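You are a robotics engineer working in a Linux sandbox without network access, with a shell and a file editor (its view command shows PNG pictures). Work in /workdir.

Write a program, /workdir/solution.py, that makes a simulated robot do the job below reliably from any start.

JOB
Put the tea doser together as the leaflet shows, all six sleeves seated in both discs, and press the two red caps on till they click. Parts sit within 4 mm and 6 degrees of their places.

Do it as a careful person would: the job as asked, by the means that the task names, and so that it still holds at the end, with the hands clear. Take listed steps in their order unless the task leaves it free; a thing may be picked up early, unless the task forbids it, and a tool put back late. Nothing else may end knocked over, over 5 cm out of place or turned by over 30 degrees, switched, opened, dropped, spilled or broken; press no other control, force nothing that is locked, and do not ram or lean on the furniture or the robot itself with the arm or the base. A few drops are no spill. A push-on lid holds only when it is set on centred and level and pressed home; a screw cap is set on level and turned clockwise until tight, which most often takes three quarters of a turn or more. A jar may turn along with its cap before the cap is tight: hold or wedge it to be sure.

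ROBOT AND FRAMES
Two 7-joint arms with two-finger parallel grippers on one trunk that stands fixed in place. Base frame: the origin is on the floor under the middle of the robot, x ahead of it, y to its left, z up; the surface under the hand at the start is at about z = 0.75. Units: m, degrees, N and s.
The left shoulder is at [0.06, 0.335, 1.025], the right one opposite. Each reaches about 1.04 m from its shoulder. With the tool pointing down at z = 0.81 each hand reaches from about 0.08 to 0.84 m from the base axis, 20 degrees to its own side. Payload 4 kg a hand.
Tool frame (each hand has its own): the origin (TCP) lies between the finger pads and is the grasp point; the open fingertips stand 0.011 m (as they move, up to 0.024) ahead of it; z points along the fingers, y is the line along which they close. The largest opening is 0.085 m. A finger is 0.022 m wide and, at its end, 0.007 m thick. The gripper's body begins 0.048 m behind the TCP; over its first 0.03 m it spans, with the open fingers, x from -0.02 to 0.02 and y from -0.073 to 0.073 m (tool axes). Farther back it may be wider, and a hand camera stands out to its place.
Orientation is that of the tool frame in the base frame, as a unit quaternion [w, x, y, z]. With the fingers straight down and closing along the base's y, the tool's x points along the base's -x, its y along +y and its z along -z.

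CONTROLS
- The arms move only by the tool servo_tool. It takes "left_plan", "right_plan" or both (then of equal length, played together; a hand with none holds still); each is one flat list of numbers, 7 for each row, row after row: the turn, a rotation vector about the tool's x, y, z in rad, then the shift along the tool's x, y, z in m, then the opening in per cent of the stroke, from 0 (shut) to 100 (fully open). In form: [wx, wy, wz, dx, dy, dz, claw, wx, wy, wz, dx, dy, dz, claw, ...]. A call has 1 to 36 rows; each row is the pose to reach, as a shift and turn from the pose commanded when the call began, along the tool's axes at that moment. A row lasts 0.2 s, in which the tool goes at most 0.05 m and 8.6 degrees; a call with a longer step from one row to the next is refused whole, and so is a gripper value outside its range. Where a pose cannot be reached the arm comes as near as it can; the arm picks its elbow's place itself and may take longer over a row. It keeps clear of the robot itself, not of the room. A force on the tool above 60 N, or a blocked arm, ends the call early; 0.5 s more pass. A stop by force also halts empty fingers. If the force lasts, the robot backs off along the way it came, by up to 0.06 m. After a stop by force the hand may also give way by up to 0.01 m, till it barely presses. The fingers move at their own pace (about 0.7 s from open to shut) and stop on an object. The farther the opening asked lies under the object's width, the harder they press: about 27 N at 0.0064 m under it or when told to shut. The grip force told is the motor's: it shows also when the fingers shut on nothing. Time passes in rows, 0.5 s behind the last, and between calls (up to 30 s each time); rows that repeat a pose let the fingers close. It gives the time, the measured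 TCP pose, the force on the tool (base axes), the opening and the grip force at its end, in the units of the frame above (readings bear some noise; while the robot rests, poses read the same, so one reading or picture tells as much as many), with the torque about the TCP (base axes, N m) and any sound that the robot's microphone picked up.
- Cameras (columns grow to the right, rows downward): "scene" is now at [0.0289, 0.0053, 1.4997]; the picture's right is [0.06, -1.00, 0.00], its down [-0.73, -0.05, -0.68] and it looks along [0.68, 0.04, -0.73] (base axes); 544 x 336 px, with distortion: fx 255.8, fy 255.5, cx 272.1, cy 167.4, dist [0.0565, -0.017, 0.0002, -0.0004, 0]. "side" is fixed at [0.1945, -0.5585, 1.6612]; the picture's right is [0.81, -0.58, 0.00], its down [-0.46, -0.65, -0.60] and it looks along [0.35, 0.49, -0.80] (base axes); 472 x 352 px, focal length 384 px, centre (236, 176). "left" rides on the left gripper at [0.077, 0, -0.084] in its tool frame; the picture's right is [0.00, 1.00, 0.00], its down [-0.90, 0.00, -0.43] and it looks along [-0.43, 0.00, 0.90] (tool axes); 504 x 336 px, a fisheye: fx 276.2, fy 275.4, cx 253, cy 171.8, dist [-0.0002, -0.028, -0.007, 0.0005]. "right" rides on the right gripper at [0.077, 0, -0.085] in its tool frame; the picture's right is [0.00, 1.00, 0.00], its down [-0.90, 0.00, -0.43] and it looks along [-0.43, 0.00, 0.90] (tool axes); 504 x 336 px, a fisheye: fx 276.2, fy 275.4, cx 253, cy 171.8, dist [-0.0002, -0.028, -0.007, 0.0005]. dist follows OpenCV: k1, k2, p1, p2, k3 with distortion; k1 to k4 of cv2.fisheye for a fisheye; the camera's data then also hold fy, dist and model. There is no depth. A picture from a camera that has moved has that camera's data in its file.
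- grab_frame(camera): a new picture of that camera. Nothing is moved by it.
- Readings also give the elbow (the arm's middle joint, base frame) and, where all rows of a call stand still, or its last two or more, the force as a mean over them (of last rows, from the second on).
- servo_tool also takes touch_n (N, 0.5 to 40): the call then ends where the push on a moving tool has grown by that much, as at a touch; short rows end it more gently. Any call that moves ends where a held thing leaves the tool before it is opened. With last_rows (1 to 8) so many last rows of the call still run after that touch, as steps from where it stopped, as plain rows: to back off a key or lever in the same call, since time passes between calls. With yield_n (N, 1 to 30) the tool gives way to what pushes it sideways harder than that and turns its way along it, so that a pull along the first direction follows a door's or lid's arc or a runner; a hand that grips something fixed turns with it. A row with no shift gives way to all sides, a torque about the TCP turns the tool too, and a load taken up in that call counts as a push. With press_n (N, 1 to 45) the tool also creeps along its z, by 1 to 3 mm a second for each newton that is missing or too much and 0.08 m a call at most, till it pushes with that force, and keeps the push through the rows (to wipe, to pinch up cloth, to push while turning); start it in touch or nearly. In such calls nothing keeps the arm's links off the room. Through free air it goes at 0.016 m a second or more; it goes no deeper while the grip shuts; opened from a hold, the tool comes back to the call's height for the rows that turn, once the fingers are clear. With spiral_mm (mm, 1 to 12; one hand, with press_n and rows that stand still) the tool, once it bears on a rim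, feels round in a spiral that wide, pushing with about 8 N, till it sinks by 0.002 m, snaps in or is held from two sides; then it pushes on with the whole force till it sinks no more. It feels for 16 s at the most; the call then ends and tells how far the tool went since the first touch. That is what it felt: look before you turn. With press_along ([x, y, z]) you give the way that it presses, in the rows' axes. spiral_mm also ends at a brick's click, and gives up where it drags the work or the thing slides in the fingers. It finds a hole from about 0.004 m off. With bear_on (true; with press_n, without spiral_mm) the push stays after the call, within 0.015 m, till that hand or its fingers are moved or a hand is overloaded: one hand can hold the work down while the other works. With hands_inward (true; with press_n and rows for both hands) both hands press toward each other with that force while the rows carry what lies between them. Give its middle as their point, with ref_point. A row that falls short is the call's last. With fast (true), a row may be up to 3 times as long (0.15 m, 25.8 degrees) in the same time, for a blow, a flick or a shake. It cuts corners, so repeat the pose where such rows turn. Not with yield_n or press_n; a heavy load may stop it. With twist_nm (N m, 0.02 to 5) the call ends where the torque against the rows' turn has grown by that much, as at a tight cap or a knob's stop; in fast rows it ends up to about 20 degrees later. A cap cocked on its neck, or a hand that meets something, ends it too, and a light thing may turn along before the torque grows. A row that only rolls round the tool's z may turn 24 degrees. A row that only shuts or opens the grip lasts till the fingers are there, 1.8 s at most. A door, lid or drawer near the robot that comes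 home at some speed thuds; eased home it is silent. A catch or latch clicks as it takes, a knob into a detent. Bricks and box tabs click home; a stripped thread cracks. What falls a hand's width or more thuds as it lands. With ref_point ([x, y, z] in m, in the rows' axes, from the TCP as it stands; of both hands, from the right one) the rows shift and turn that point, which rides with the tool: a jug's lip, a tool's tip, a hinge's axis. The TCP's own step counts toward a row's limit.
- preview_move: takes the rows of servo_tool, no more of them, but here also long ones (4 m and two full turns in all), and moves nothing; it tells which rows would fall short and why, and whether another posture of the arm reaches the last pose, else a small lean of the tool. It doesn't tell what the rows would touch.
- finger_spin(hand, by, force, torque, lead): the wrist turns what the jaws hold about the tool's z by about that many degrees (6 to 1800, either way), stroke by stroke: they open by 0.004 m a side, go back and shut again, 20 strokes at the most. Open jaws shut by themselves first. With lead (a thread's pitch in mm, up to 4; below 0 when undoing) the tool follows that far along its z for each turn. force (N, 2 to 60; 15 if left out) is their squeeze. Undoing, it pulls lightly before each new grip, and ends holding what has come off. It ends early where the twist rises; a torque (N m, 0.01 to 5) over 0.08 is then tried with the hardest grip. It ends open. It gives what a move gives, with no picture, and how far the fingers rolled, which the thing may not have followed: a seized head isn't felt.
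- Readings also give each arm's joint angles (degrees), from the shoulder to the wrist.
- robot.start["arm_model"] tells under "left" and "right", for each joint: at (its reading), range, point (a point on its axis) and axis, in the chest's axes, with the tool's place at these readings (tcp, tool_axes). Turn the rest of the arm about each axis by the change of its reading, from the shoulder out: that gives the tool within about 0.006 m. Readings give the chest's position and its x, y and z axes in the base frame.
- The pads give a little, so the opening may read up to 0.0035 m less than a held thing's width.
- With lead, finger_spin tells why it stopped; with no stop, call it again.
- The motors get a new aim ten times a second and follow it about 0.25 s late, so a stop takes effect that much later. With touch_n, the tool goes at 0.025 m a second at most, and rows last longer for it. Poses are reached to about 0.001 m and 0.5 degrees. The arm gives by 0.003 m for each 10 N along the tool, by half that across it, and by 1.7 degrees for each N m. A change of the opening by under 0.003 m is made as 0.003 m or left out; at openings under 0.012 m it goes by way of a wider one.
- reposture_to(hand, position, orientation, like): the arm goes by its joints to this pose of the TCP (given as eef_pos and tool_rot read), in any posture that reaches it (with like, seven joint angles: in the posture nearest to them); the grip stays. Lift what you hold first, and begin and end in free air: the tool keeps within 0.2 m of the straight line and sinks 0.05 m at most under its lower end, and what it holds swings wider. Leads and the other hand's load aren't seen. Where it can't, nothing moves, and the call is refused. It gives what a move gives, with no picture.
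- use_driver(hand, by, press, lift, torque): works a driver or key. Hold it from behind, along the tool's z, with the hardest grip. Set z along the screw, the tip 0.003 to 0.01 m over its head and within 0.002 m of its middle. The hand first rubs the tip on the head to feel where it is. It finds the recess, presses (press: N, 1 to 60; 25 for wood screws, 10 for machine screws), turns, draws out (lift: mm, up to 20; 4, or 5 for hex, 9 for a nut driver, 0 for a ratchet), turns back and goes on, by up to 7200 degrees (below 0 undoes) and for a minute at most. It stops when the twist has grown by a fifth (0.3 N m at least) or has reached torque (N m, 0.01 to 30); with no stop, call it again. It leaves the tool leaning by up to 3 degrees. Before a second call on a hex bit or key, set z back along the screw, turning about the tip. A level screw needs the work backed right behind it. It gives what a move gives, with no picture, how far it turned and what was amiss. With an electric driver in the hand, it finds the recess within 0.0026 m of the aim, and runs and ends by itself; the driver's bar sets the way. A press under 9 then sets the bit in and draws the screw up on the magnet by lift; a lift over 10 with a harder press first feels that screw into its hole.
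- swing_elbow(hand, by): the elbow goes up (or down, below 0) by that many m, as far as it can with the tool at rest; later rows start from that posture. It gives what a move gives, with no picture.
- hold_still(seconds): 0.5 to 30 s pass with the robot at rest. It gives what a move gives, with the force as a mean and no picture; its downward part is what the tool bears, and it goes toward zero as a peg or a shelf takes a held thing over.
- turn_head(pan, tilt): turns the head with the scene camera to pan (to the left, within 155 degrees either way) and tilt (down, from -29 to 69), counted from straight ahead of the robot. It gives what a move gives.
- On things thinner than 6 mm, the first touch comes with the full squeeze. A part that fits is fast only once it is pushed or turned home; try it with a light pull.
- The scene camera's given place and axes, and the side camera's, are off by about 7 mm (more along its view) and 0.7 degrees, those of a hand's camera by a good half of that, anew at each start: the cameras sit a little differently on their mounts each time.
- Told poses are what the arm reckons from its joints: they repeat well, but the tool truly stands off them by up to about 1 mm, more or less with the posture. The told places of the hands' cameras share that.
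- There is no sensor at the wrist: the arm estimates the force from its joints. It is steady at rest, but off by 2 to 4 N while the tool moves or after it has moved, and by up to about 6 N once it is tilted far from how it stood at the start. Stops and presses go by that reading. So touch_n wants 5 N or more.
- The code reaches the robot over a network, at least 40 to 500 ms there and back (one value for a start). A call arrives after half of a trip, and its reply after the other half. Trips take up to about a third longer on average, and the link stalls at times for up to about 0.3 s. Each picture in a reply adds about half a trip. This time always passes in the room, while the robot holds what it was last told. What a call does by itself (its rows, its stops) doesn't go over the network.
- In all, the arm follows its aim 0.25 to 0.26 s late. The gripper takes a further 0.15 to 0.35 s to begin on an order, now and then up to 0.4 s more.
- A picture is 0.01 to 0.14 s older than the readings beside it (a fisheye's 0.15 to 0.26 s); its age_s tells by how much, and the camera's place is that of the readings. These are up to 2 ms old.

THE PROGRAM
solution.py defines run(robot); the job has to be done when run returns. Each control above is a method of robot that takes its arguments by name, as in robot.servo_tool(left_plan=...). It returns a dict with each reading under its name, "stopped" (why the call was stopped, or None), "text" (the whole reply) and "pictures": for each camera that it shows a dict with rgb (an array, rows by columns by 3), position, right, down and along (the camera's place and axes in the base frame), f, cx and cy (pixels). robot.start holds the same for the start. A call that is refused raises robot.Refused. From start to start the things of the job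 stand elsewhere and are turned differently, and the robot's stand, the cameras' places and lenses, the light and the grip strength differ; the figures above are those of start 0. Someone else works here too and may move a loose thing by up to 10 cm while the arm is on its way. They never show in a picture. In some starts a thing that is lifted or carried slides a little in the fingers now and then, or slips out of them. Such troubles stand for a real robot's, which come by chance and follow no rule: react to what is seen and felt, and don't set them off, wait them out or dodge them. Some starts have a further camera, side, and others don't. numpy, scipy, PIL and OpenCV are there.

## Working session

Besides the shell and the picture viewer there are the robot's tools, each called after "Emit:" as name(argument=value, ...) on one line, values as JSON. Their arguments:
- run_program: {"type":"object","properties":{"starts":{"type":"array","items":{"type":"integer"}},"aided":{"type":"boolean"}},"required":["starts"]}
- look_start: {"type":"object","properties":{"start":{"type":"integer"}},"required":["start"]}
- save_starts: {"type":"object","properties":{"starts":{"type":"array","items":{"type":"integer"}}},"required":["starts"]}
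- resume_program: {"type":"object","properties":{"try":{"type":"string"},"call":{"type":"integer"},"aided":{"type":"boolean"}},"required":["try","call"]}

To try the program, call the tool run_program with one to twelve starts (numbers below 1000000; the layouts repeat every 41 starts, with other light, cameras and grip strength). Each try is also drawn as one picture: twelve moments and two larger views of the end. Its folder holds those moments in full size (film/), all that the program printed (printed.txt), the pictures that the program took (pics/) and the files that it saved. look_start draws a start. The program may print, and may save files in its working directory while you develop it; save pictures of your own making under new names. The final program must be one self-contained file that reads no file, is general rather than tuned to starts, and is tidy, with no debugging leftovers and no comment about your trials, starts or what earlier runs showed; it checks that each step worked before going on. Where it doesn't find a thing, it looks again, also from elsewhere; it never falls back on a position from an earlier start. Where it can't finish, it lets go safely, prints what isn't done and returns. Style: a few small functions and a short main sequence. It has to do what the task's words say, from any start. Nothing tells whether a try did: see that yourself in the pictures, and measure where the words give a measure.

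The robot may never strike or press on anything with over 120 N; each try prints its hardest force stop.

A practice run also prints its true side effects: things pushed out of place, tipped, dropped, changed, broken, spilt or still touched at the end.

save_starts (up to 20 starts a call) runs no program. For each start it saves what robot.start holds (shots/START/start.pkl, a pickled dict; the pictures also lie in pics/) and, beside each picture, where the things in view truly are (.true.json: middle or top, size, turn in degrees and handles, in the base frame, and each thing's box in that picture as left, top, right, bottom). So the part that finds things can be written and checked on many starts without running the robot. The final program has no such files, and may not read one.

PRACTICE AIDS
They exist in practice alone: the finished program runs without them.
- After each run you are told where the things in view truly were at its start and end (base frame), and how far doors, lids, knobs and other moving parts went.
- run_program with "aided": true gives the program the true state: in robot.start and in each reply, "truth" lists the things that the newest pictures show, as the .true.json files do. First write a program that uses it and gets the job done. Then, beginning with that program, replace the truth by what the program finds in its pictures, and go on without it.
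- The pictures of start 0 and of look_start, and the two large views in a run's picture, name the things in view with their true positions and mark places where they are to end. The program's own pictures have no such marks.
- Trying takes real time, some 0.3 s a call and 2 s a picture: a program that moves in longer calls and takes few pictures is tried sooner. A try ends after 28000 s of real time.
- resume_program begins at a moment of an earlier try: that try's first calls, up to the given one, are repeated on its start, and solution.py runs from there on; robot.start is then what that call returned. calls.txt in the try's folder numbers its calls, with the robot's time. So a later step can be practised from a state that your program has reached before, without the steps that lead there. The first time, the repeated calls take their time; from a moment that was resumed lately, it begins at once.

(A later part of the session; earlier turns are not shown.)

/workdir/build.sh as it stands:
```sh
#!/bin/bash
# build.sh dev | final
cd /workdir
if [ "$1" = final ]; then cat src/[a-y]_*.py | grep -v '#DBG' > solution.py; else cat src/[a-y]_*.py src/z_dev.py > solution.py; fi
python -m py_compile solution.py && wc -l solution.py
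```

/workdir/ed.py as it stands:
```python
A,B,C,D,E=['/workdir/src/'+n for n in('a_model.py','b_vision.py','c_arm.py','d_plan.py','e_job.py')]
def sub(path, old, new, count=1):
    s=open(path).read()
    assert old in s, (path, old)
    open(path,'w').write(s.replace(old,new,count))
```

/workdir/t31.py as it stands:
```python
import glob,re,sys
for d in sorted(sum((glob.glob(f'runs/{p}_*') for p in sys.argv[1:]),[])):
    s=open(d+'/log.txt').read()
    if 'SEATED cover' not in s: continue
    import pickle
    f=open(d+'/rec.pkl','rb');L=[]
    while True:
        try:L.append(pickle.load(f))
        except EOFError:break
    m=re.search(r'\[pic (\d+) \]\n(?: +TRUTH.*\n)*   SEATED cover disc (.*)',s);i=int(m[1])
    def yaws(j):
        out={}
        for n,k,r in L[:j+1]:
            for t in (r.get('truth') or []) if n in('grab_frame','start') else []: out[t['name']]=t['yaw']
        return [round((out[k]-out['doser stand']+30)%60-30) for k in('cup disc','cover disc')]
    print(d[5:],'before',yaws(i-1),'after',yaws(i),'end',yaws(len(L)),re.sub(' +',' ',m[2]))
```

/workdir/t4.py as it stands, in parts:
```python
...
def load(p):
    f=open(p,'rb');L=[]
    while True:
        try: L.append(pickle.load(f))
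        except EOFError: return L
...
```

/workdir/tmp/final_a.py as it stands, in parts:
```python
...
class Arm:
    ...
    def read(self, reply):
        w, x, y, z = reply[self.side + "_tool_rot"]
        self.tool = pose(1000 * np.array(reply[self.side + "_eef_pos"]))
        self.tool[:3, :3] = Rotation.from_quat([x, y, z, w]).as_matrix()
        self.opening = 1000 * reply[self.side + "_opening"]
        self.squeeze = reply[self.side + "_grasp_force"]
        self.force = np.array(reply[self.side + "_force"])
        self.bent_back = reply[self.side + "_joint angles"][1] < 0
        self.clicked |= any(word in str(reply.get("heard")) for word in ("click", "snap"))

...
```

Emit:
run_program(starts=[82,84,85,88,89,90,93,94,95,96,97], aided=true)

```text
start 82: the program ran to its end; ended at 720 s after 349 calls; force stops 0; side effects: none; picture: runs/030_start82/film.png
truly, at the start (base frame, m): doser stand middle [0.656, 0.027, 0.844], turned 11.0 degrees; cup disc middle [0.615, 0.24, 0.769], turned -79.0 degrees; cover disc middle [0.626, 0.394, 0.768], turned -79.0 degrees; dosing sleeve middle [0.526, 0.447, 0.774], turned -94.0 degrees; dosing sleeve middle [0.522, 0.398, 0.774], turned -94.0 degrees; dosing sleeve middle [0.519, 0.349, 0.774], turned -94.0 degrees; dosing sleeve middle [0.515, 0.3, 0.774], turned -94.0 degrees; dosing sleeve middle [0.512, 0.251, 0.774], turned -94.0 degrees; dosing sleeve middle [0.509, 0.202, 0.774], turned -94.0 degrees; spacer middle [0.566, -0.284, 0.777], turned -93.0 degrees; hopper bridge middle [0.57, -0.191, 0.77], turned -93.0 degrees; hopper middle [0.681, -0.174, 0.803], turned -93.0 degrees; hopper lid middle [0.676, -0.283, 0.768], turned -93.0 degrees; catch beaker middle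 [0.671, -0.381, 0.778], turned -93.0 degrees; retaining cap middle [0.563, -0.334, 0.762], turned -93.0 degrees; retaining cap middle [0.561, -0.384, 0.762], turned -93.0 degrees
truly, at the end (base frame, m): doser stand middle [0.656, 0.027, 0.844], turned 11.0 degrees; cup disc middle [0.641, 0.024, 0.859], turned -109.0 degrees; cover disc middle [0.64, 0.025, 0.896], turned -109.0 degrees; dosing sleeve middle [0.682, 0.033, 0.868], turned -119.0 degrees; dosing sleeve middle [0.669, -0.008, 0.868], turned -138.0 degrees; dosing sleeve middle [0.654, 0.064, 0.868], turned 143.0 degrees; dosing sleeve middle [0.627, -0.016, 0.868], turned -33.0 degrees; dosing sleeve middle [0.613, 0.056, 0.868], turned -120.0 degrees; dosing sleeve middle [0.599, 0.016, 0.868], turned -38.0 degrees; spacer middle [0.559, 0.008, 0.894], turned -85.0 degrees; hopper bridge middle [0.6, 0.017, 0.921], turned -169.0 degrees; hopper middle [0.6, 0.017, 0.942], turned -76.0 degrees; hopper lid middle [0.6, 0.017, 0.998], turned -67.0 degrees; catch beaker middle [0.74, 0.044, 0.786], turned -77.0 degrees; retaining cap middle [0.558, 0.008, 0.934], turned -82.0 degrees; retaining cap middle [0.641, 0.024, 0.934], turned -65.0 degrees
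Trouble: the left arm was held up: it fell short
The tea doser is put together.

start 84: the program ran to its end; ended at 838 s after 357 calls; force stops 0; side effects: none; picture: runs/030_start84/film.png
truly, at the start (base frame, m): doser stand middle [0.774, 0.057, 0.844], turned -4.0 degrees; cup disc middle [0.713, 0.242, 0.769], turned -73.0 degrees; cover disc middle [0.707, 0.396, 0.768], turned -73.0 degrees; dosing sleeve middle [0.601, 0.437, 0.774], turned -88.0 degrees; dosing sleeve middle [0.603, 0.388, 0.774], turned -88.0 degrees; dosing sleeve middle [0.605, 0.339, 0.774], turned -88.0 degrees; dosing sleeve middle [0.607, 0.29, 0.774], turned -88.0 degrees; dosing sleeve middle [0.609, 0.241, 0.774], turned -88.0 degrees; dosing sleeve middle [0.61, 0.193, 0.774], turned -88.0 degrees; spacer middle [0.644, -0.319, 0.777], turned -98.0 degrees; hopper bridge middle [0.657, -0.227, 0.77], turned -98.0 degrees; hopper middle [0.77, -0.221, 0.803], turned -98.0 degrees; hopper lid middle [0.754, -0.329, 0.768], turned -98.0 degrees; catch beaker middle [0.739, -0.426, 0.778], turned -98.0 degrees; retaining cap middle [0.637, -0.369, 0.762], turned -98.0 degrees; retaining cap middle [0.629, -0.418, 0.762], turned -98.0 degrees
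truly, at the end (base frame, m): doser stand middle [0.678, -0.051, 0.844], turned 13.0 degrees; cup disc middle [0.663, -0.055, 0.859], turned -106.0 degrees; cover disc middle [0.662, -0.055, 0.896], turned -106.0 degrees; dosing sleeve middle [0.704, -0.045, 0.868], turned -160.0 degrees; dosing sleeve middle [0.693, -0.086, 0.868], turned -135.0 degrees; dosing sleeve middle [0.675, -0.014, 0.868], turned -175.0 degrees; dosing sleeve middle [0.651, -0.096, 0.868], turned -94.0 degrees; dosing sleeve middle [0.633, -0.025, 0.868], turned -180.0 degrees; dosing sleeve middle [0.623, -0.065, 0.868], turned -40.0 degrees; spacer middle [0.581, -0.073, 0.894], turned -76.0 degrees; hopper bridge middle [0.622, -0.064, 0.921], turned -167.0 degrees; hopper middle [0.622, -0.064, 0.942], turned -81.0 degrees; hopper lid middle [0.622, -0.063, 0.998], turned -71.0 degrees; catch beaker middle [0.762, -0.033, 0.786], turned -76.0 degrees; retaining cap middle [0.581, -0.074, 0.934], turned -66.0 degrees; retaining cap middle [0.662, -0.055, 0.934], turned -70.0 degrees
Trouble: the left arm was held up: stopped in row 5 (left hand): the held thing left the tool; the commanded pose is now the measured one
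The tea doser is put together.

start 85: the program ran to its end; ended at 564 s after 293 calls; force stops 0; side effects: none; picture: runs/030_start85/film.png
truly, at the start (base frame, m): doser stand middle [0.69, 0.0, 0.844], turned -91.0 degrees; cup disc middle [0.679, 0.223, 0.769], turned -75.0 degrees; cover disc middle [0.679, 0.377, 0.768], turned -75.0 degrees; dosing sleeve middle [0.575, 0.422, 0.774], turned -90.0 degrees; dosing sleeve middle [0.575, 0.373, 0.774], turned -90.0 degrees; dosing sleeve middle [0.575, 0.324, 0.774], turned -90.0 degrees; dosing sleeve middle [0.575, 0.275, 0.774], turned -90.0 degrees; dosing sleeve middle [0.575, 0.226, 0.774], turned -90.0 degrees; dosing sleeve middle [0.575, 0.177, 0.774], turned -90.0 degrees; spacer middle [0.604, -0.363, 0.777], turned -90.0 degrees; hopper bridge middle [0.603, -0.27, 0.77], turned -90.0 degrees; hopper middle [0.713, -0.246, 0.803], turned -90.0 degrees; hopper lid middle [0.714, -0.356, 0.768], turned -90.0 degrees; catch beaker middle [0.715, -0.454, 0.778], turned -90.0 degrees; retaining cap middle [0.605, -0.413, 0.762], turned -90.0 degrees; retaining cap middle [0.605, -0.463, 0.762], turned -90.0 degrees
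truly, at the end (base frame, m): doser stand middle [0.69, 0.0, 0.844], turned -91.0 degrees; cup disc middle [0.69, 0.016, 0.859], turned -91.0 degrees; cover disc middle [0.69, 0.016, 0.896], turned -92.0 degrees; dosing sleeve middle [0.689, -0.025, 0.868], turned -58.0 degrees; dosing sleeve middle [0.652, -0.004, 0.868], turned -92.0 degrees; dosing sleeve middle [0.726, -0.005, 0.868], turned -132.0 degrees; dosing sleeve middle [0.654, 0.039, 0.868], turned -97.0 degrees; dosing sleeve middle [0.727, 0.037, 0.868], turned -112.0 degrees; dosing sleeve middle [0.691, 0.058, 0.868], turned -117.0 degrees; spacer middle [0.69, 0.1, 0.894], turned -60.0 degrees; hopper bridge middle [0.69, 0.058, 0.921], turned -90.0 degrees; hopper middle [0.689, 0.058, 0.942], turned -70.0 degrees; hopper lid middle [0.69, 0.057, 0.998], turned -55.0 degrees; catch beaker middle [0.689, -0.085, 0.786], turned 0.0 degrees; retaining cap middle [0.691, 0.1, 0.934], turned -34.0 degrees; retaining cap middle [0.69, 0.016, 0.934], turned -55.0 degrees
The tea doser is put together.

start 88: the program ran to its end; ended at 597 s after 310 calls; force stops 0; side effects: none; picture: runs/030_start88/film.png
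truly, at the start (base frame, m): doser stand middle [0.734, -0.09, 0.844], turned 176.0 degrees; cup disc middle [0.67, 0.108, 0.769], turned -74.0 degrees; cover disc middle [0.667, 0.262, 0.768], turned -74.0 degrees; dosing sleeve middle [0.562, 0.306, 0.774], turned -89.0 degrees; dosing sleeve middle [0.563, 0.257, 0.774], turned -89.0 degrees; dosing sleeve middle [0.564, 0.208, 0.774], turned -89.0 degrees; dosing sleeve middle [0.565, 0.159, 0.774], turned -89.0 degrees; dosing sleeve middle [0.566, 0.11, 0.774], turned -89.0 degrees; dosing sleeve middle [0.567, 0.061, 0.774], turned -89.0 degrees; spacer middle [0.583, -0.392, 0.777], turned -96.0 degrees; hopper bridge middle [0.593, -0.3, 0.77], turned -96.0 degrees; hopper middle [0.705, -0.289, 0.803], turned -96.0 degrees; hopper lid middle [0.693, -0.399, 0.768], turned -96.0 degrees; catch beaker middle [0.682, -0.496, 0.778], turned -96.0 degrees; retaining cap middle [0.577, -0.442, 0.762], turned -96.0 degrees; retaining cap middle [0.572, -0.492, 0.762], turned -96.0 degrees
truly, at the end (base frame, m): doser stand middle [0.734, -0.09, 0.844], turned 176.0 degrees; cup disc middle [0.75, -0.091, 0.859], turned 177.0 degrees; cover disc middle [0.75, -0.091, 0.896], turned -124.0 degrees; dosing sleeve middle [0.727, -0.125, 0.868], turned -158.0 degrees; dosing sleeve middle [0.708, -0.088, 0.868], turned -123.0 degrees; dosing sleeve middle [0.773, -0.055, 0.868], turned 178.0 degrees; dosing sleeve middle [0.792, -0.093, 0.868], turned -179.0 degrees; dosing sleeve middle [0.731, -0.052, 0.868], turned -167.0 degrees; dosing sleeve middle [0.77, -0.128, 0.868], turned 148.0 degrees; spacer middle [0.834, -0.096, 0.894], turned -110.0 degrees; hopper bridge middle [0.792, -0.094, 0.921],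 turned 176.0 degrees; hopper middle [0.791, -0.093, 0.942], turned -85.0 degrees; hopper lid middle [0.79, -0.094, 0.998], turned -75.0 degrees; catch beaker middle [0.65, -0.085, 0.786], turned -75.0 degrees; retaining cap middle [0.834, -0.097, 0.934], turned -31.0 degrees; retaining cap middle [0.75, -0.091, 0.934], turned -71.0 degrees
The tea doser is put together.

start 89: the program ran to its end; ended at 632 s after 304 calls; force stops 0; side effects: none; picture: runs/030_start89/film.png
truly, at the start (base frame, m): doser stand middle [0.688, -0.011, 0.844], turned -173.0 degrees; cup disc middle [0.714, 0.208, 0.769], turned -73.0 degrees; cover disc middle [0.708, 0.362, 0.768], turned -73.0 degrees; dosing sleeve middle [0.602, 0.403, 0.774], turned -88.0 degrees; dosing sleeve middle [0.604, 0.354, 0.774], turned -88.0 degrees; dosing sleeve middle [0.606, 0.305, 0.774], turned -88.0 degrees; dosing sleeve middle [0.608, 0.256, 0.774], turned -88.0 degrees; dosing sleeve middle [0.61, 0.208, 0.774], turned -88.0 degrees; dosing sleeve middle [0.612, 0.159, 0.774], turned -88.0 degrees; spacer middle [0.63, -0.307, 0.777], turned -98.0 degrees; hopper bridge middle [0.643, -0.214, 0.77], turned -98.0 degrees; hopper middle [0.755, -0.206, 0.803], turned -98.0 degrees; hopper lid middle [0.74, -0.315, 0.768], turned -98.0 degrees; catch beaker middle [0.727, -0.412, 0.778], turned -98.0 degrees; retaining cap middle [0.624, -0.356, 0.762], turned -98.0 degrees; retaining cap middle [0.617, -0.406, 0.762], turned -98.0 degrees
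truly, at the end (base frame, m): doser stand middle [0.688, -0.011, 0.844], turned -173.0 degrees; cup disc middle [0.704, -0.008, 0.859], turned -110.0 degrees; cover disc middle [0.704, -0.008, 0.896], turned -112.0 degrees; dosing sleeve middle [0.663, -0.016, 0.868], turned -113.0 degrees; dosing sleeve middle [0.677, 0.025, 0.868], turned -113.0 degrees; dosing sleeve middle [0.69, -0.047, 0.868], turned -94.0 degrees; dosing sleeve middle [0.719, 0.032, 0.868], turned -154.0 degrees; dosing sleeve middle [0.731, -0.041, 0.868], turned -84.0 degrees; dosing sleeve middle [0.746, -0.001, 0.868], turned 177.0 degrees; spacer middle [0.787, 0.003, 0.894], turned -68.0 degrees; hopper bridge middle [0.745, -0.003, 0.921], turned -173.0 degrees; hopper middle [0.745, -0.003, 0.942], turned -81.0 degrees; hopper lid middle [0.744, -0.002, 0.998], turned -71.0 degrees; catch beaker middle [0.605, -0.022, 0.786], turned -75.0 degrees; retaining cap middle [0.788, 0.002, 0.934], turned -77.0 degrees; retaining cap middle [0.704, -0.009, 0.934], turned -86.0 degrees
The tea doser is put together.

start 90: the program ran to its end; ended at 635 s after 318 calls; force stops 0; side effects: none; picture: runs/030_start90/film.png
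truly, at the start (base frame, m): doser stand middle [0.61, -0.054, 0.844], turned -92.0 degrees; cup disc middle [0.624, 0.208, 0.769], turned -78.0 degrees; cover disc middle [0.631, 0.361, 0.768], turned -78.0 degrees; dosing sleeve middle [0.529, 0.412, 0.774], turned -93.0 degrees; dosing sleeve middle [0.527, 0.363, 0.774], turned -93.0 degrees; dosing sleeve middle [0.525, 0.314, 0.774], turned -93.0 degrees; dosing sleeve middle [0.522, 0.265, 0.774], turned -93.0 degrees; dosing sleeve middle [0.52, 0.216, 0.774], turned -93.0 degrees; dosing sleeve middle [0.518, 0.167, 0.774], turned -93.0 degrees; spacer middle [0.528, -0.368, 0.777], turned -89.0 degrees; hopper bridge middle [0.527, -0.275, 0.77], turned -89.0 degrees; hopper middle [0.637, -0.251, 0.803], turned -89.0 degrees; hopper lid middle [0.638, -0.361, 0.768], turned -89.0 degrees; catch beaker middle [0.64, -0.459, 0.778], turned -89.0 degrees; retaining cap middle [0.529, -0.418, 0.762], turned -89.0 degrees; retaining cap middle [0.53, -0.468, 0.762], turned -89.0 degrees
truly, at the end (base frame, m): doser stand middle [0.61, -0.054, 0.844], turned -92.0 degrees; cup disc middle [0.611, -0.039, 0.859], turned -91.0 degrees; cover disc middle [0.611, -0.039, 0.896], turned -91.0 degrees; dosing sleeve middle [0.611, -0.081, 0.868], turned -173.0 degrees; dosing sleeve middle [0.574, -0.059, 0.868], turned -100.0 degrees; dosing sleeve middle [0.648, -0.061, 0.868], turned -139.0 degrees; dosing sleeve middle [0.576, -0.017, 0.868], turned -74.0 degrees; dosing sleeve middle [0.648, -0.018, 0.868], turned -124.0 degrees; dosing sleeve middle [0.612, 0.003, 0.868], turned -124.0 degrees; spacer middle [0.613, 0.045, 0.894], turned -60.0 degrees; hopper bridge middle [0.612, 0.003, 0.921],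 turned -91.0 degrees; hopper middle [0.612, 0.003, 0.942], turned -66.0 degrees; hopper lid middle [0.611, 0.003, 0.998], turned -50.0 degrees; catch beaker middle [0.608, -0.139, 0.786], turned -1.0 degrees; retaining cap middle [0.613, 0.046, 0.934], turned -40.0 degrees; retaining cap middle [0.611, -0.038, 0.934], turned -61.0 degrees
Trouble: the sleeve is not between the fingers
The tea doser is put together.

start 93: the program ran to its end; ended at 638 s after 297 calls; force stops 0; side effects: none; picture: runs/030_start93/film.png
truly, at the start (base frame, m): doser stand middle [0.616, 0.102, 0.844], turned -89.0 degrees; cup disc middle [0.574, 0.323, 0.769], turned -72.0 degrees; cover disc middle [0.566, 0.477, 0.768], turned -72.0 degrees; dosing sleeve middle [0.46, 0.517, 0.774], turned -87.0 degrees; dosing sleeve middle [0.463, 0.468, 0.774], turned -87.0 degrees; dosing sleeve middle [0.465, 0.419, 0.774], turned -87.0 degrees; dosing sleeve middle [0.468, 0.37, 0.774], turned -87.0 degrees; dosing sleeve middle [0.47, 0.321, 0.774], turned -87.0 degrees; dosing sleeve middle [0.472, 0.272, 0.774], turned -87.0 degrees; spacer middle [0.485, -0.242, 0.777], turned -81.0 degrees; hopper bridge middle [0.471, -0.15, 0.77], turned -81.0 degrees; hopper middle [0.576, -0.11, 0.803], turned -81.0 degrees; hopper lid middle [0.593, -0.218, 0.768], turned -81.0 degrees; catch beaker middle [0.608, -0.315, 0.778], turned -81.0 degrees; retaining cap middle [0.493, -0.291, 0.762], turned -81.0 degrees; retaining cap middle [0.501, -0.34, 0.762], turned -81.0 degrees
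truly, at the end (base frame, m): doser stand middle [0.616, 0.102, 0.844], turned -89.0 degrees; cup disc middle [0.616, 0.117, 0.859], turned -29.0 degrees; cover disc middle [0.616, 0.117, 0.896], turned -88.0 degrees; dosing sleeve middle [0.617, 0.075, 0.868], turned -175.0 degrees; dosing sleeve middle [0.581, 0.095, 0.868], turned -151.0 degrees; dosing sleeve middle [0.654, 0.097, 0.868], turned 175.0 degrees; dosing sleeve middle [0.58, 0.138, 0.868], turned -13.0 degrees; dosing sleeve middle [0.653, 0.139, 0.868], turned 8.0 degrees; dosing sleeve middle [0.615, 0.159, 0.868], turned -122.0 degrees; spacer middle [0.614, 0.202, 0.894], turned -104.0 degrees; hopper bridge middle [0.615, 0.16, 0.921], turned -89.0 degrees; hopper middle [0.615, 0.16, 0.942], turned -65.0 degrees; hopper lid middle [0.615, 0.16, 0.998], turned -65.0 degrees; catch beaker middle [0.618, 0.017, 0.786], turned 0.0 degrees; retaining cap middle [0.615, 0.202, 0.934], turned -105.0 degrees; retaining cap middle [0.616, 0.118, 0.934], turned 14.0 degrees
The tea doser is put together.

start 94: the program ran to its end; ended at 774 s after 346 calls; force stops 0; side effects: none; picture: runs/030_start94/film.png
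truly, at the start (base frame, m): doser stand middle [0.608, 0.064, 0.844], turned 169.0 degrees; cup disc middle [0.616, 0.268, 0.769], turned -72.0 degrees; cover disc middle [0.607, 0.422, 0.768], turned -72.0 degrees; dosing sleeve middle [0.501, 0.462, 0.774], turned -87.0 degrees; dosing sleeve middle [0.504, 0.413, 0.774], turned -87.0 degrees; dosing sleeve middle [0.506, 0.364, 0.774], turned -87.0 degrees; dosing sleeve middle [0.509, 0.315, 0.774], turned -87.0 degrees; dosing sleeve middle [0.512, 0.266, 0.774], turned -87.0 degrees; dosing sleeve middle [0.515, 0.217, 0.774], turned -87.0 degrees; spacer middle [0.53, -0.285, 0.777], turned -89.0 degrees; hopper bridge middle [0.529, -0.192, 0.77], turned -89.0 degrees; hopper middle [0.638, -0.167, 0.803], turned -89.0 degrees; hopper lid middle [0.64, -0.277, 0.768], turned -89.0 degrees; catch beaker middle [0.641, -0.375, 0.778], turned -89.0 degrees; retaining cap middle [0.531, -0.335, 0.762], turned -89.0 degrees; retaining cap middle [0.531, -0.385, 0.762], turned -89.0 degrees
truly, at the end (base frame, m): doser stand middle [0.608, 0.064, 0.844], turned 169.0 degrees; cup disc middle [0.625, 0.061, 0.859], turned -70.0 degrees; cover disc middle [0.624, 0.061, 0.896], turned -130.0 degrees; dosing sleeve middle [0.583, 0.068, 0.868], turned -146.0 degrees; dosing sleeve middle [0.611, 0.1, 0.868], turned -176.0 degrees; dosing sleeve middle [0.598, 0.029, 0.868], turned -22.0 degrees; dosing sleeve middle [0.651, 0.092, 0.868], turned -101.0 degrees; dosing sleeve middle [0.639, 0.021, 0.868], turned -93.0 degrees; dosing sleeve middle [0.667, 0.054, 0.868], turned -58.0 degrees; spacer middle [0.706, 0.046, 0.894], turned -118.0 degrees; hopper bridge middle [0.665, 0.054, 0.921], turned 169.0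 degrees; hopper middle [0.665, 0.054, 0.942], turned -69.0 degrees; hopper lid middle [0.664, 0.054, 0.998], turned -60.0 degrees; catch beaker middle [0.525, 0.08, 0.786], turned -71.0 degrees; retaining cap middle [0.707, 0.045, 0.934], turned -96.0 degrees; retaining cap middle [0.624, 0.061, 0.934], turned -46.0 degrees
Trouble: the right arm was held up: stopped in row 6 (right hand): the held thing left the tool; the commanded pose is now the measured one
The tea doser is put together.

start 95: the program ran to its end; ended at 731 s after 327 calls; force stops 0; side effects: none; picture: runs/030_start95/film.png
truly, at the start (base frame, m): doser stand middle [0.612, 0.038, 0.844], turned -91.0 degrees; cup disc middle [0.577, 0.292, 0.769], turned -70.0 degrees; cover disc middle [0.563, 0.445, 0.768], turned -70.0 degrees; dosing sleeve middle [0.456, 0.481, 0.774], turned -85.0 degrees; dosing sleeve middle [0.46, 0.432, 0.774], turned -85.0 degrees; dosing sleeve middle [0.465, 0.384, 0.774], turned -85.0 degrees; dosing sleeve middle [0.469, 0.335, 0.774], turned -85.0 degrees; dosing sleeve middle [0.474, 0.286, 0.774], turned -85.0 degrees; dosing sleeve middle [0.478, 0.237, 0.774], turned -85.0 degrees; spacer middle [0.521, -0.311, 0.777], turned -90.0 degrees; hopper bridge middle [0.522, -0.218, 0.77], turned -90.0 degrees; hopper middle [0.632, -0.196, 0.803], turned -90.0 degrees; hopper lid middle [0.631, -0.306, 0.768], turned -90.0 degrees; catch beaker middle [0.631, -0.404, 0.778], turned -90.0 degrees; retaining cap middle [0.521, -0.361, 0.762], turned -90.0 degrees; retaining cap middle [0.521, -0.411, 0.762], turned -90.0 degrees
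truly, at the end (base frame, m): doser stand middle [0.612, 0.038, 0.844], turned -91.0 degrees; cup disc middle [0.612, 0.054, 0.859], turned -29.0 degrees; cover disc middle [0.612, 0.054, 0.896], turned -90.0 degrees; dosing sleeve middle [0.612, 0.011, 0.868], turned -154.0 degrees; dosing sleeve middle [0.576, 0.032, 0.868], turned -164.0 degrees; dosing sleeve middle [0.649, 0.034, 0.868], turned 175.0 degrees; dosing sleeve middle [0.575, 0.075, 0.868], turned -10.0 degrees; dosing sleeve middle [0.648, 0.075, 0.868], turned -45.0 degrees; dosing sleeve middle [0.612, 0.095, 0.868], turned -130.0 degrees; spacer middle [0.613, 0.138, 0.894], turned -22.0 degrees; hopper bridge middle [0.613, 0.097, 0.921], turned -91.0 degrees; hopper middle [0.612, 0.097, 0.942], turned -66.0 degrees; hopper lid middle [0.612, 0.096, 0.998], turned -56.0 degrees; catch beaker middle [0.611, -0.046, 0.786], turned -6.0 degrees; retaining cap middle [0.614, 0.138, 0.934], turned 14.0 degrees; retaining cap middle [0.613, 0.054, 0.934], turned -35.0 degrees
Trouble: the left arm was held up: stopped in row 6 (left hand): the held thing left the tool; the commanded pose is now the measured one
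The tea doser is put together.

start 96: the program ran to its end; ended at 549 s after 293 calls; force stops 0; side effects: none; picture: runs/030_start96/film.png
truly, at the start (base frame, m): doser stand middle [0.712, -0.041, 0.844], turned -90.0 degrees; cup disc middle [0.679, 0.173, 0.769], turned -75.0 degrees; cover disc middle [0.679, 0.327, 0.768], turned -75.0 degrees; dosing sleeve middle [0.575, 0.372, 0.774], turned -90.0 degrees; dosing sleeve middle [0.575, 0.323, 0.774], turned -90.0 degrees; dosing sleeve middle [0.575, 0.274, 0.774], turned -90.0 degrees; dosing sleeve middle [0.575, 0.225, 0.774], turned -90.0 degrees; dosing sleeve middle [0.575, 0.176, 0.774], turned -90.0 degrees; dosing sleeve middle [0.575, 0.127, 0.774], turned -90.0 degrees; spacer middle [0.576, -0.365, 0.777], turned -93.0 degrees; hopper bridge middle [0.58, -0.272, 0.77], turned -93.0 degrees; hopper middle [0.691, -0.254, 0.803], turned -93.0 degrees; hopper lid middle [0.686, -0.364, 0.768], turned -93.0 degrees; catch beaker middle [0.682, -0.462, 0.778], turned -93.0 degrees; retaining cap middle [0.574, -0.415, 0.762], turned -93.0 degrees; retaining cap middle [0.571, -0.465, 0.762], turned -93.0 degrees
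truly, at the end (base frame, m): doser stand middle [0.712, -0.041, 0.844], turned -90.0 degrees; cup disc middle [0.712, -0.025, 0.859], turned -89.0 degrees; cover disc middle [0.711, -0.025, 0.896], turned -89.0 degrees; dosing sleeve middle [0.748, -0.046, 0.868], turned -115.0 degrees; dosing sleeve middle [0.712, -0.068, 0.868], turned -133.0 degrees; dosing sleeve middle [0.676, -0.047, 0.868], turned -99.0 degrees; dosing sleeve middle [0.674, -0.004, 0.868], turned -96.0 degrees; dosing sleeve middle [0.747, -0.003, 0.868], turned -109.0 degrees; dosing sleeve middle [0.711, 0.017, 0.868], turned -114.0 degrees; spacer middle [0.712, 0.059, 0.894], turned -9.0 degrees; hopper bridge middle [0.712, 0.017, 0.921], turned -91.0 degrees; hopper middle [0.712, 0.017, 0.942], turned -68.0 degrees; hopper lid middle [0.712, 0.018, 0.998], turned -58.0 degrees; catch beaker middle [0.711, -0.125, 0.786], turned -8.0 degrees; retaining cap middle [0.712, 0.059, 0.934], turned -38.0 degrees; retaining cap middle [0.712, -0.025, 0.934], turned -58.0 degrees
The tea doser is put together.

start 97: the program ran to its end; ended at 602 s after 292 calls; force stops 0; side effects: none; picture: runs/030_start97/film.png
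truly, at the start (base frame, m): doser stand middle [0.689, -0.011, 0.844], turned 178.0 degrees; cup disc middle [0.721, 0.202, 0.769], turned -79.0 degrees; cover disc middle [0.732, 0.356, 0.768], turned -79.0 degrees; dosing sleeve middle [0.632, 0.409, 0.774], turned -94.0 degrees; dosing sleeve middle [0.628, 0.36, 0.774], turned -94.0 degrees; dosing sleeve middle [0.625, 0.311, 0.774], turned -94.0 degrees; dosing sleeve middle [0.621, 0.262, 0.774], turned -94.0 degrees; dosing sleeve middle [0.617, 0.214, 0.774], turned -94.0 degrees; dosing sleeve middle [0.613, 0.165, 0.774], turned -94.0 degrees; spacer middle [0.616, -0.372, 0.777], turned -89.0 degrees; hopper bridge middle [0.615, -0.279, 0.77], turned -89.0 degrees; hopper middle [0.724, -0.253, 0.803], turned -89.0 degrees; hopper lid middle [0.726, -0.363, 0.768], turned -89.0 degrees; catch beaker middle [0.728, -0.461, 0.778], turned -89.0 degrees; retaining cap middle [0.617, -0.422, 0.762], turned -89.0 degrees; retaining cap middle [0.618, -0.472, 0.762], turned -89.0 degrees
truly, at the end (base frame, m): doser stand middle [0.689, -0.011, 0.844], turned 178.0 degrees; cup disc middle [0.706, -0.012, 0.859], turned -122.0 degrees; cover disc middle [0.705, -0.012, 0.896], turned -122.0 degrees; dosing sleeve middle [0.663, -0.011, 0.868], turned -132.0 degrees; dosing sleeve middle [0.686, 0.026, 0.868], turned -129.0 degrees; dosing sleeve middle [0.683, -0.048, 0.868], turned -111.0 degrees; dosing sleeve middle [0.727, 0.024, 0.868], turned -157.0 degrees; dosing sleeve middle [0.726, -0.049, 0.868], turned -111.0 degrees; dosing sleeve middle [0.747, -0.013, 0.868], turned 160.0 degrees; spacer middle [0.789, -0.014, 0.894], turned -87.0 degrees; hopper bridge middle [0.747, -0.012, 0.921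], turned 178.0 degrees; hopper middle [0.747, -0.012, 0.942], turned -71.0 degrees; hopper lid middle [0.746, -0.012, 0.998], turned -65.0 degrees; catch beaker middle [0.605, -0.008, 0.786], turned -71.0 degrees; retaining cap middle [0.789, -0.014, 0.934], turned -70.0 degrees; retaining cap middle [0.705, -0.012, 0.934], turned -56.0 degrees
The tea doser is put together.
```

```bash
cd /workdir; for s in 82 84 90 94 95; do echo == $s; grep -n -E 'TROUBLE|PULL|pulled|CRANK|STAND UP|TRUTH doser' runs/030_start$s/log.txt | cut -c1-170 | head -30; done; python t31.py 030 2>/dev/null | head -20
```

```text
== 82
100:TROUBLE the left arm was held up: it fell short
== 84
16:PULL [-100  -70    0] blocked 25 0
29:      TRUTH doser stand (0.738, 0.032, 0.844) -1.0 0 [0.75, 0.937]
30:   pulled [-37.1 -26.1   0. ] 3.7
33:PULL [-50 -80   0] blocked 4 0
46:      TRUTH doser stand (0.706, -0.01, 0.844) 7.0 0 [0.75, 0.937]
47:   pulled [-31.9 -44.2   0. ] 7.1
50:PULL [-20 -40   0] blocked 5 4
63:      TRUTH doser stand (0.678, -0.051, 0.844) 13.0 0 [0.75, 0.937]
64:   pulled [-28.3 -42.8   0. ] 6.3
343:TROUBLE the left arm was held up: stopped in row 5 (left hand): the held thing left the tool; the commanded pose is now the measured one
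== 90
158:TROUBLE the sleeve is not between the fingers
== 94
28:TROUBLE the right arm was held up: stopped in row 6 (right hand): the held thing left the tool; the commanded pose is now the measured one
== 95
321:TROUBLE the left arm was held up: stopped in row 6 (left hand): the held thing left the tool; the commanded pose is now the measured one
030_start82 before [0, 0] after [0, 0] end [0, 0] 0.75 [ 0.2 -0.1 -0.4 -0. -0. 0.1]
030_start84 before [1, 1] after [1, 1] end [1, 1] 0.79 [ 0.2 -0.2 -0. 0. -0. -0.2]
030_start85 before [0, 0] after [0, -1] end [0, -1] 0.84 [ 0.2 0.8 -0.1 -0. 0. -0.3]
030_start88 before [1, 0] after [1, 0] end [1, 0] 0.86 [-0.4 -0.5 0.1 -0. -0. -0.2]
030_start89 before [3, 4] after [3, 4] end [3, 1] 0.83 [-0.8 0.6 -0.5 -0. -0.1 0.1]
030_start90 before [1, 1] after [1, 1] end [1, 1] 0.88 [-0.1 0.3 -0. 0. 0. -0.3]
030_start93 before [0, 1] after [0, 1] end [0, 1] 0.83 [-0.4 0.2 0.2 0. -0. 0.3]
030_start94 before [1, 1] after [1, 1] end [1, 1] 0.86 [ 0.1 0.4 0.9 0. 0. -0.1]
030_start95 before [2, 2] after [2, 1] end [2, 1] 0.8 [-0.1 0.4 0. 0. -0. -0.8]
030_start96 before [1, 1] after [1, 1] end [1, 1] 0.76 [ 0. 0.3 -0.2 -0. -0. 0. ]
030_start97 before [0, 1] after [0, 0] end [0, 0] 0.89 [-0.2 0.6 -0.1 -0. 0.1 0.2]
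```

View /workdir/runs/030_start84/film.png

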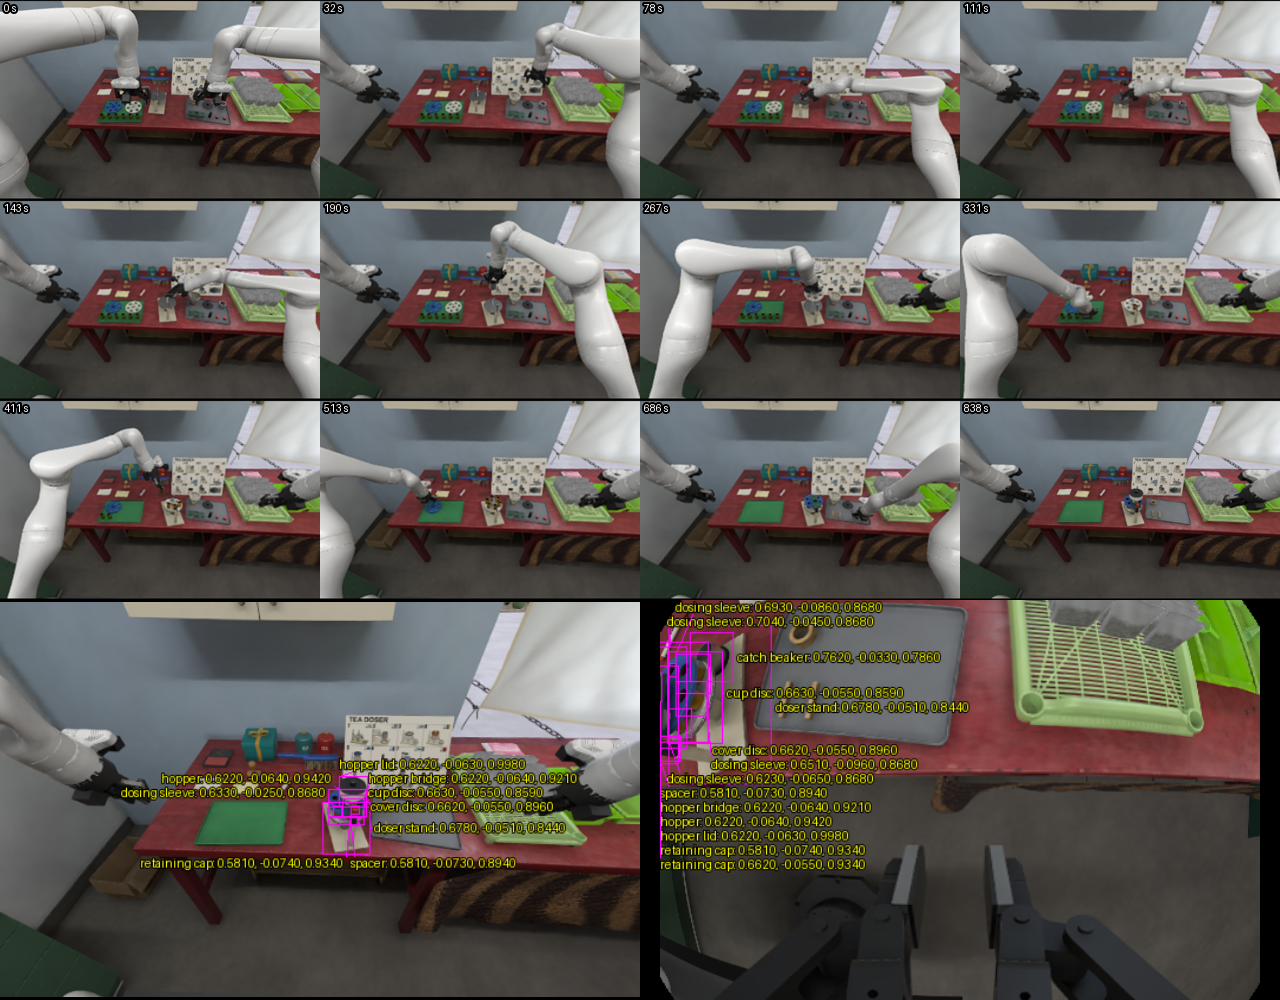

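```bash
cd /workdir && python - <<'E'
import json,glob
f=sorted(glob.glob('shots/2/pics/*scene*.true.json'))[0]
d=json.load(open(f))
print(type(d), len(d))
items=d if isinstance(d,list) else d.get('things',d)
print(sorted({k for t in items for k in t}), sorted({t['name'] for t in items}))
E
echo; sed -n 90,106p runs/030_start82/log.txt | cut -c1-230; echo; sed -n 146,162p runs/030_start90/log.txt | cut -c1-230
```

```text
<class 'dict'> 2
['box', 'centre', 'foot_top_z', 'name', 'size', 'tilt', 'yaw'] ['catch beaker', 'cover disc', 'cup disc', 'doser stand', 'dosing sleeve', 'hopper', 'hopper bridge', 'hopper lid', 'retaining cap', 'spacer']

      servo left 9 {'touch_n': 10} at [506.7 204.7 805.9] miss [-0.5 -0.5 -0.9 -0.1 -0.2 -0.1] F [-1.  -0.9 -1.6] open 37.5  t=165.4  
      servo left 4 {} at [506.7 204.6 804.9] miss [-0.6 -0.4  0.1 -0.2 -0.2  0.4] F [-0.3 -0.8 -1.6] open 25.1  t=167.5  
      [pic 66 ]
      TRUTH dosing sleeve (0.509, 0.203, 0.774) -94.0 0 [0.754, 0.794]
      servo left 17 {} at [ 550.9   17.5 1011.4] miss [-1.2 -5.8 -0.6 -0.2  0.2  2.2] F [-0.6 -2.  -0.9] open 25.1  t=172.1 ['left hand out of reach, approached as far as the arm can: row 15 (row 15: joint 7 at its end (1 is at th
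      [pic 68 ]
      TRUTH dosing sleeve (0.554, 0.018, 0.98) -40.0 0 [0.96, 1.0]
   firm 1.08 [-0.2  0.  -0.   0.1  0.   0. ]
   held [-0.2  0.  -0.   0.1  0.   0. ]
      servo left 4 {} at [ 560.6   17.3 1006.7] miss [-32.8  -4.3 -16.6  -0.3  -0.2   2.4] F [ 0.5 -0.4 -1. ] open 25.1  t=173.6 ['left hand out of reach, approached as far as the arm can: row 1 (row 1: joint 7 at its end (1 is at
TROUBLE the left arm was held up: it fell short
      servo left 18 {} at [505.8 205.5 839.5] miss [-1.4  0.3  0.2  0.1 -0.1 -0.2] F [ 1.3 -0.7 -2.4] open 25.1  t=178.0  
      [pic 71 ]
      TRUTH dosing sleeve (0.508, 0.204, 0.808) -94.0 0 [0.788, 0.828]
   firm 0.94 [-0.1  0.1 -0.   0.1  0.   0. ]
   held [-0.1  0.1 -0.   0.1  0.   0. ]
      servo left 3 {} at [506.2 204.9 836. ] miss [-0.6  0.3 -0.2  0.1 -0.2 -0.2] F [ 0.8 -0.5 -0.9] open 25.1  t=179.8  

      servo left 4 {} at [648.2 -14.8 897.9] miss [ 0.2 -0.1  0.1  0.1  0.1  0. ] F [-0.3  0.3  0.7] open 32.1  t=212.9  
      servo left 5 {} at [647.8 -14.7 995.4] miss [ 0.2  0.3 -0.4  0.3  0.1 -0. ] F [-0.7  0.1  1.1] open 32.1  t=214.6  
      [pic 96 ]
      TRUTH dosing sleeve (0.648, -0.018, 0.868) -124.0 0 [0.848, 0.888]
   SEATED sleeve 0.87 [-0.2  0.5  0.1  0.   0.   0. ]
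STEP sleeve tilt 15 headings 5 -1
      servo left 21 {} at [520.9 264.7 858.7] miss [-0.7  0.4  0.9 -0.3  0.3 -0.2] F [-1.9  0.3  0. ] open 38.1  t=220.3  
      [pic 98 ]
      servo left 3 {} at [520.4 264.2 843.8] miss [-0.3  0.8  0.9 -0.3  0.3 -0.2] F [-1.   2.7  1.1] open 38.1  t=221.8  
      servo left 9 {'touch_n': 10} at [520.2 264.5 804. ] miss [-0.3  0.3  0.4 -0.2  0.1 -0.2] F [-2.3 -0.2  1. ] open 38.1  t=224.3  
      servo left 4 {} at [520.1 264.4 804. ] miss [-0.4  0.3  0.4 -0.2  0.1 -0.2] F [-2.4 -0.1  1. ] open 19.2  t=226.4  
      servo left 4 {} at [520.1 264.4 804. ] miss [-0.4  0.3  0.4 -0.2  0.1 -0.2] F [-2.3 -0.1  1.1] open 38.1  t=228.4  
TROUBLE the sleeve is not between the fingers
      servo left 16 {} at [ 470.7  459.4 1069.8] miss [ 0.5  0.6  0.5 -0.1 -0.  -0.1] F [-0.8  0.6 -0.9] open 38.1  t=232.3  
      servo left 1 {} at [ 469.7  460.5 1069.8] miss [ 0.1  0.1 -0.  -0.  -0.   0. ] F [0.  0.9 0.2] open 38.1  t=234.4  
      servo left 11 {} at [ 600.4  209.2 1070.2] miss [ 0.4  0.8  0.  -0.1  0.2  0.2] F [0.2 1.  0.2] open 85.2  t=237.2  
      [pic 107 ]
```

```bash
cd /workdir && sed -n 163,175p runs/030_start90/log.txt | cut -c1-200; grep -n STEP runs/030_start82/log.txt | head -12; python - <<'E'
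import pickle,numpy as np
f=open('runs/030_start82/rec.pkl','rb');n=0
try:
    while True:
        name,kw,r=pickle.load(f)
        if n==0:
            print([j['range'] for j in r['arm_model']['left']['joints']] if 'joints' in r['arm_model']['left'] else r['arm_model']['left'].keys())
        if 'left_joint angles' in r and 28<=n<=110 and name!='grab_frame' and (n%3==0 or 62<n<71): print(n,name,np.round(r['left_joint angles']).astype(int),np.round(r['left_eef_pos'],2))
        if n in(67,69): print(r['text'][:400])
        n+=1
except EOFError: pass
E
```

```text
      TRUTH dosing sleeve (0.537, 0.181, 0.774) -93.0 0 [0.754, 0.794]
      servo left 11 {} at [561.2 427.  990.8] miss [-0.5  0.3 -0.1 -0.1 -0.1  0.3] F [-0.3  2.1  1.6] open 85.2  t=240.8  
      [pic 109 ]
      servo left 16 {} at [ 608.9  369.5 1003. ] miss [-0.2  1.1 -0.1  0.3  0.   0.2] F [-1.5  0.3  0.6] open 85.2  t=245.0  
      [pic 111 ]
      servo left 8 {} at [546.1 362.6 993.1] miss [ 0.   0.8 -0.4  0.4 -0.1 -0. ] F [-1.7  1.1 -0.8] open 85.2  t=247.5  
      [pic 113 ]
      servo left 13 {} at [ 579.7   -0.1 1060.8] miss [ 0.2  0.2 -0.8 -0.   0.2  0.2] F [-0.2  1.8  0.5] open 85.2  t=251.0  
      [pic 115 ]
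   found [('stan', 613, -39, -91), ('cove', 633, 362, 43), ('slee', 539, 182, 0), ('slee', 527, 315, 0), ('slee', 531, 413, 0), ('slee', 528, 363, 0)]
STEP sleeve tilt 20 headings -20 -1
      servo left 13 {} at [534.5 183.2 859.7] miss [-0.5  0.5 -0.5 -0.1  0.   0.2] F [-1.3  0.4 -0.2] open 38.4  t=266.4  
      [pic 117 ]
14:STEP beaker tilt 15 headings -5 11
59:STEP cup disc tilt 30 headings 1 -29
86:STEP sleeve tilt 10 headings -50 6
124:STEP sleeve tilt 10 headings -55 6
157:STEP sleeve tilt 20 headings -55 -78
189:STEP sleeve tilt 20 headings -55 6
221:STEP sleeve tilt 20 headings 45 -79
255:STEP sleeve tilt 15 headings 5 -38
289:STEP sleeve tilt 10 headings 15 -13
326:STEP cover disc tilt 30 headings 6 -23
354:STEP spacer tilt 25 headings 30 36
388:STEP bridge tilt 35 headings 87 11
dict_keys(['at', 'range', 'point', 'axis', 'slides', 'tcp', 'tool_axes'])
30 servo_tool [-62   3 -38 105 -10  50  29] [0.47 0.46 1.07]
33 reposture_to [-62   3 -38 105 -10  50  29] [0.47 0.46 1.07]
39 servo_tool [-15  29 -33  84  29  64 -59] [0.6  0.33 1.  ]
45 servo_tool [  5  34 -11 112  72  14 -82] [0.61 0.24 0.85]
48 servo_tool [   6   41  -10  114  108   14 -118] [0.61 0.24 0.79]
51 servo_tool [  70   19   56  109  142  -35 -144] [0.53 0.09 1.  ]
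57 servo_tool [  51   42   38   95  122  -29 -132] [0.64 0.03 0.88]
63 servo_tool [  39   35   41  109  136  -45 -103] [0.51 0.2  0.85]
64 servo_tool [ 36  39  36 111 132 -39 -99] [0.51 0.2  0.81]
65 servo_tool [ 36  39  35 111 132 -39 -98] [0.51 0.2  0.8 ]
67 servo_tool [  68   68  111   69  105 -107 -175] [0.55 0.02 1.01]
time: 172.1
left_eef_pos: [0.5509, 0.0175, 1.0114]
left_tool_rot: [-0.003, 0.996, 0.032, 0.086]
left_force: [-0.6, -2.0, -0.9]
left_ft_torque: [0.17, -0.08, -0.3]
left_opening: 0.0251
left_grasp_force: 35.2
left_joint angles: [68.3, 67.5, 111.3, 69.2, 104.6, -106.9, -175.3]
left_elbow: [0.2171, -0.028, 1.18]
left hand out of reach, approached as far as the arm can: row 15 (row 15: joint 7 at its e
69 servo_tool [  65   71  117   68   98 -112 -175] [0.56 0.02 1.01]
time: 173.6
left_eef_pos: [0.5606, 0.0173, 1.0067]
left_tool_rot: [-0.002, 0.996, 0.033, 0.084]
left_force: [0.5, -0.4, -1.0]
left_ft_torque: [0.07, -0.02, -0.2]
left_opening: 0.0251
left_grasp_force: 35.6
left_joint angles: [65.4, 71.2, 116.7, 67.5, 98.0, -111.5, -175.1]
left_elbow: [0.24, -0.028, 1.1548]
left hand out of reach, approached as far as the arm can: row 1 (row 1: joint 7 at its end (
70 servo_tool [ 58  65  90 110 104 -83 -79] [0.51 0.21 0.84]
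72 servo_tool [ 58  65  89 110 104 -83 -78] [0.51 0.2  0.84]
75 servo_tool [  42   41  117  108  119  -89 -100] [0.47 0.46 1.07]
78 servo_tool [-14  21 -43  89  32  54 -38] [0.6  0.21 1.07]
84 servo_tool [-60  20 -62 113  32  30 -20] [0.54 0.4  0.99]
90 servo_tool [-27  48 -61 106  50  48  -1] [0.51 0.2  0.84]
96 servo_tool [ 15  46 -44  59  39  80 -59] [0.6  0.02 1.  ]
99 servo_tool [ 14  50 -42  68  42  69 -64] [0.6  0.02 0.91]
102 servo_tool [ 14  50 -41  69  42  68 -64] [0.6  0.02 0.9 ]
108 servo_tool [-42  48 -63 114  50  35   8] [0.51 0.25 0.85]
```

```bash
cd /workdir && python - <<'E'
from ed import *
sub(C,'''        self.bent_back = reply[self.side + "_joint angles"][1] < 0
''','''        self.bent_back = min(reply[self.side + "_joint angles"][1::4]) < 0      # at the shoulder or the wrist
''')
E
./build.sh dev; python - <<'E'
import pickle,numpy as np,glob
for d in sorted(glob.glob('/workdir/runs/030_*'))+sorted(glob.glob('/workdir/runs/029_*')):
    f=open(d+'/rec.pkl','rb');J={'left':[],'right':[]};E=[]
    try:
        while True:
            name,kw,r=pickle.load(f)
            if 'left_joint angles' in r and name!='start':
                for s in J: J[s].append(r[s+'_joint angles']); E.append(r[s+'_elbow'][2])
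    except EOFError: pass
    print(d[-11:],*[f"{s[0]}: j2min {np.min(J[s],0)[1]:.0f} j6min {np.min(J[s],0)[5]:.0f} |j7|max {np.abs(J[s]).max(0)[6]:.0f};" for s in J],'elbow z min',round(min(E),2))
E
```

```text
1224 solution.py
030_start82 l: j2min 3 j6min -112 |j7|max 175; r: j2min 1 j6min 6 |j7|max 142; elbow z min 1.15
030_start84 l: j2min 3 j6min -5 |j7|max 87; r: j2min 1 j6min -0 |j7|max 142; elbow z min 1.13
030_start85 l: j2min 3 j6min -12 |j7|max 84; r: j2min 2 j6min -9 |j7|max 145; elbow z min 1.15
030_start88 l: j2min 3 j6min -6 |j7|max 148; r: j2min -32 j6min -0 |j7|max 145; elbow z min 1.2
030_start89 l: j2min 3 j6min -94 |j7|max 144; r: j2min 1 j6min -12 |j7|max 143; elbow z min 1.11
030_start90 l: j2min 3 j6min -22 |j7|max 75; r: j2min 2 j6min 10 |j7|max 148; elbow z min 1.16
030_start93 l: j2min 2 j6min 3 |j7|max 94; r: j2min 1 j6min -5 |j7|max 142; elbow z min 1.21
030_start94 l: j2min 2 j6min -4 |j7|max 93; r: j2min 1 j6min 7 |j7|max 146; elbow z min 1.23
030_start95 l: j2min 2 j6min 5 |j7|max 106; r: j2min 2 j6min 7 |j7|max 139; elbow z min 1.2
030_start96 l: j2min 3 j6min -9 |j7|max 140; r: j2min 2 j6min 1 |j7|max 149; elbow z min 1.17
030_start97 l: j2min 2 j6min -98 |j7|max 125; r: j2min 1 j6min -7 |j7|max 143; elbow z min 1.11
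029_start42 l: j2min 3 j6min -2 |j7|max 124; r: j2min 3 j6min -4 |j7|max 144; elbow z min 1.15
029_start45 l: j2min -0 j6min -84 |j7|max 152; r: j2min 1 j6min 1 |j7|max 146; elbow z min 1.13
029_start46 l: j2min 2 j6min -79 |j7|max 128; r: j2min 2 j6min -10 |j7|max 140; elbow z min 1.08
029_start51 l: j2min 2 j6min -21 |j7|max 137; r: j2min 1 j6min 3 |j7|max 139; elbow z min 1.06
029_start57 l: j2min 3 j6min -13 |j7|max 134; r: j2min 1 j6min -14 |j7|max 146; elbow z min 1.03
029_start63 l: j2min 3 j6min -14 |j7|max 145; r: j2min -26 j6min -4 |j7|max 136; elbow z min 1.12
029_start69 l: j2min 2 j6min 3 |j7|max 127; r: j2min 3 j6min 5 |j7|max 136; elbow z min 1.14
029_start70 l: j2min 2 j6min -16 |j7|max 72; r: j2min 1 j6min -0 |j7|max 144; elbow z min 1.15
```

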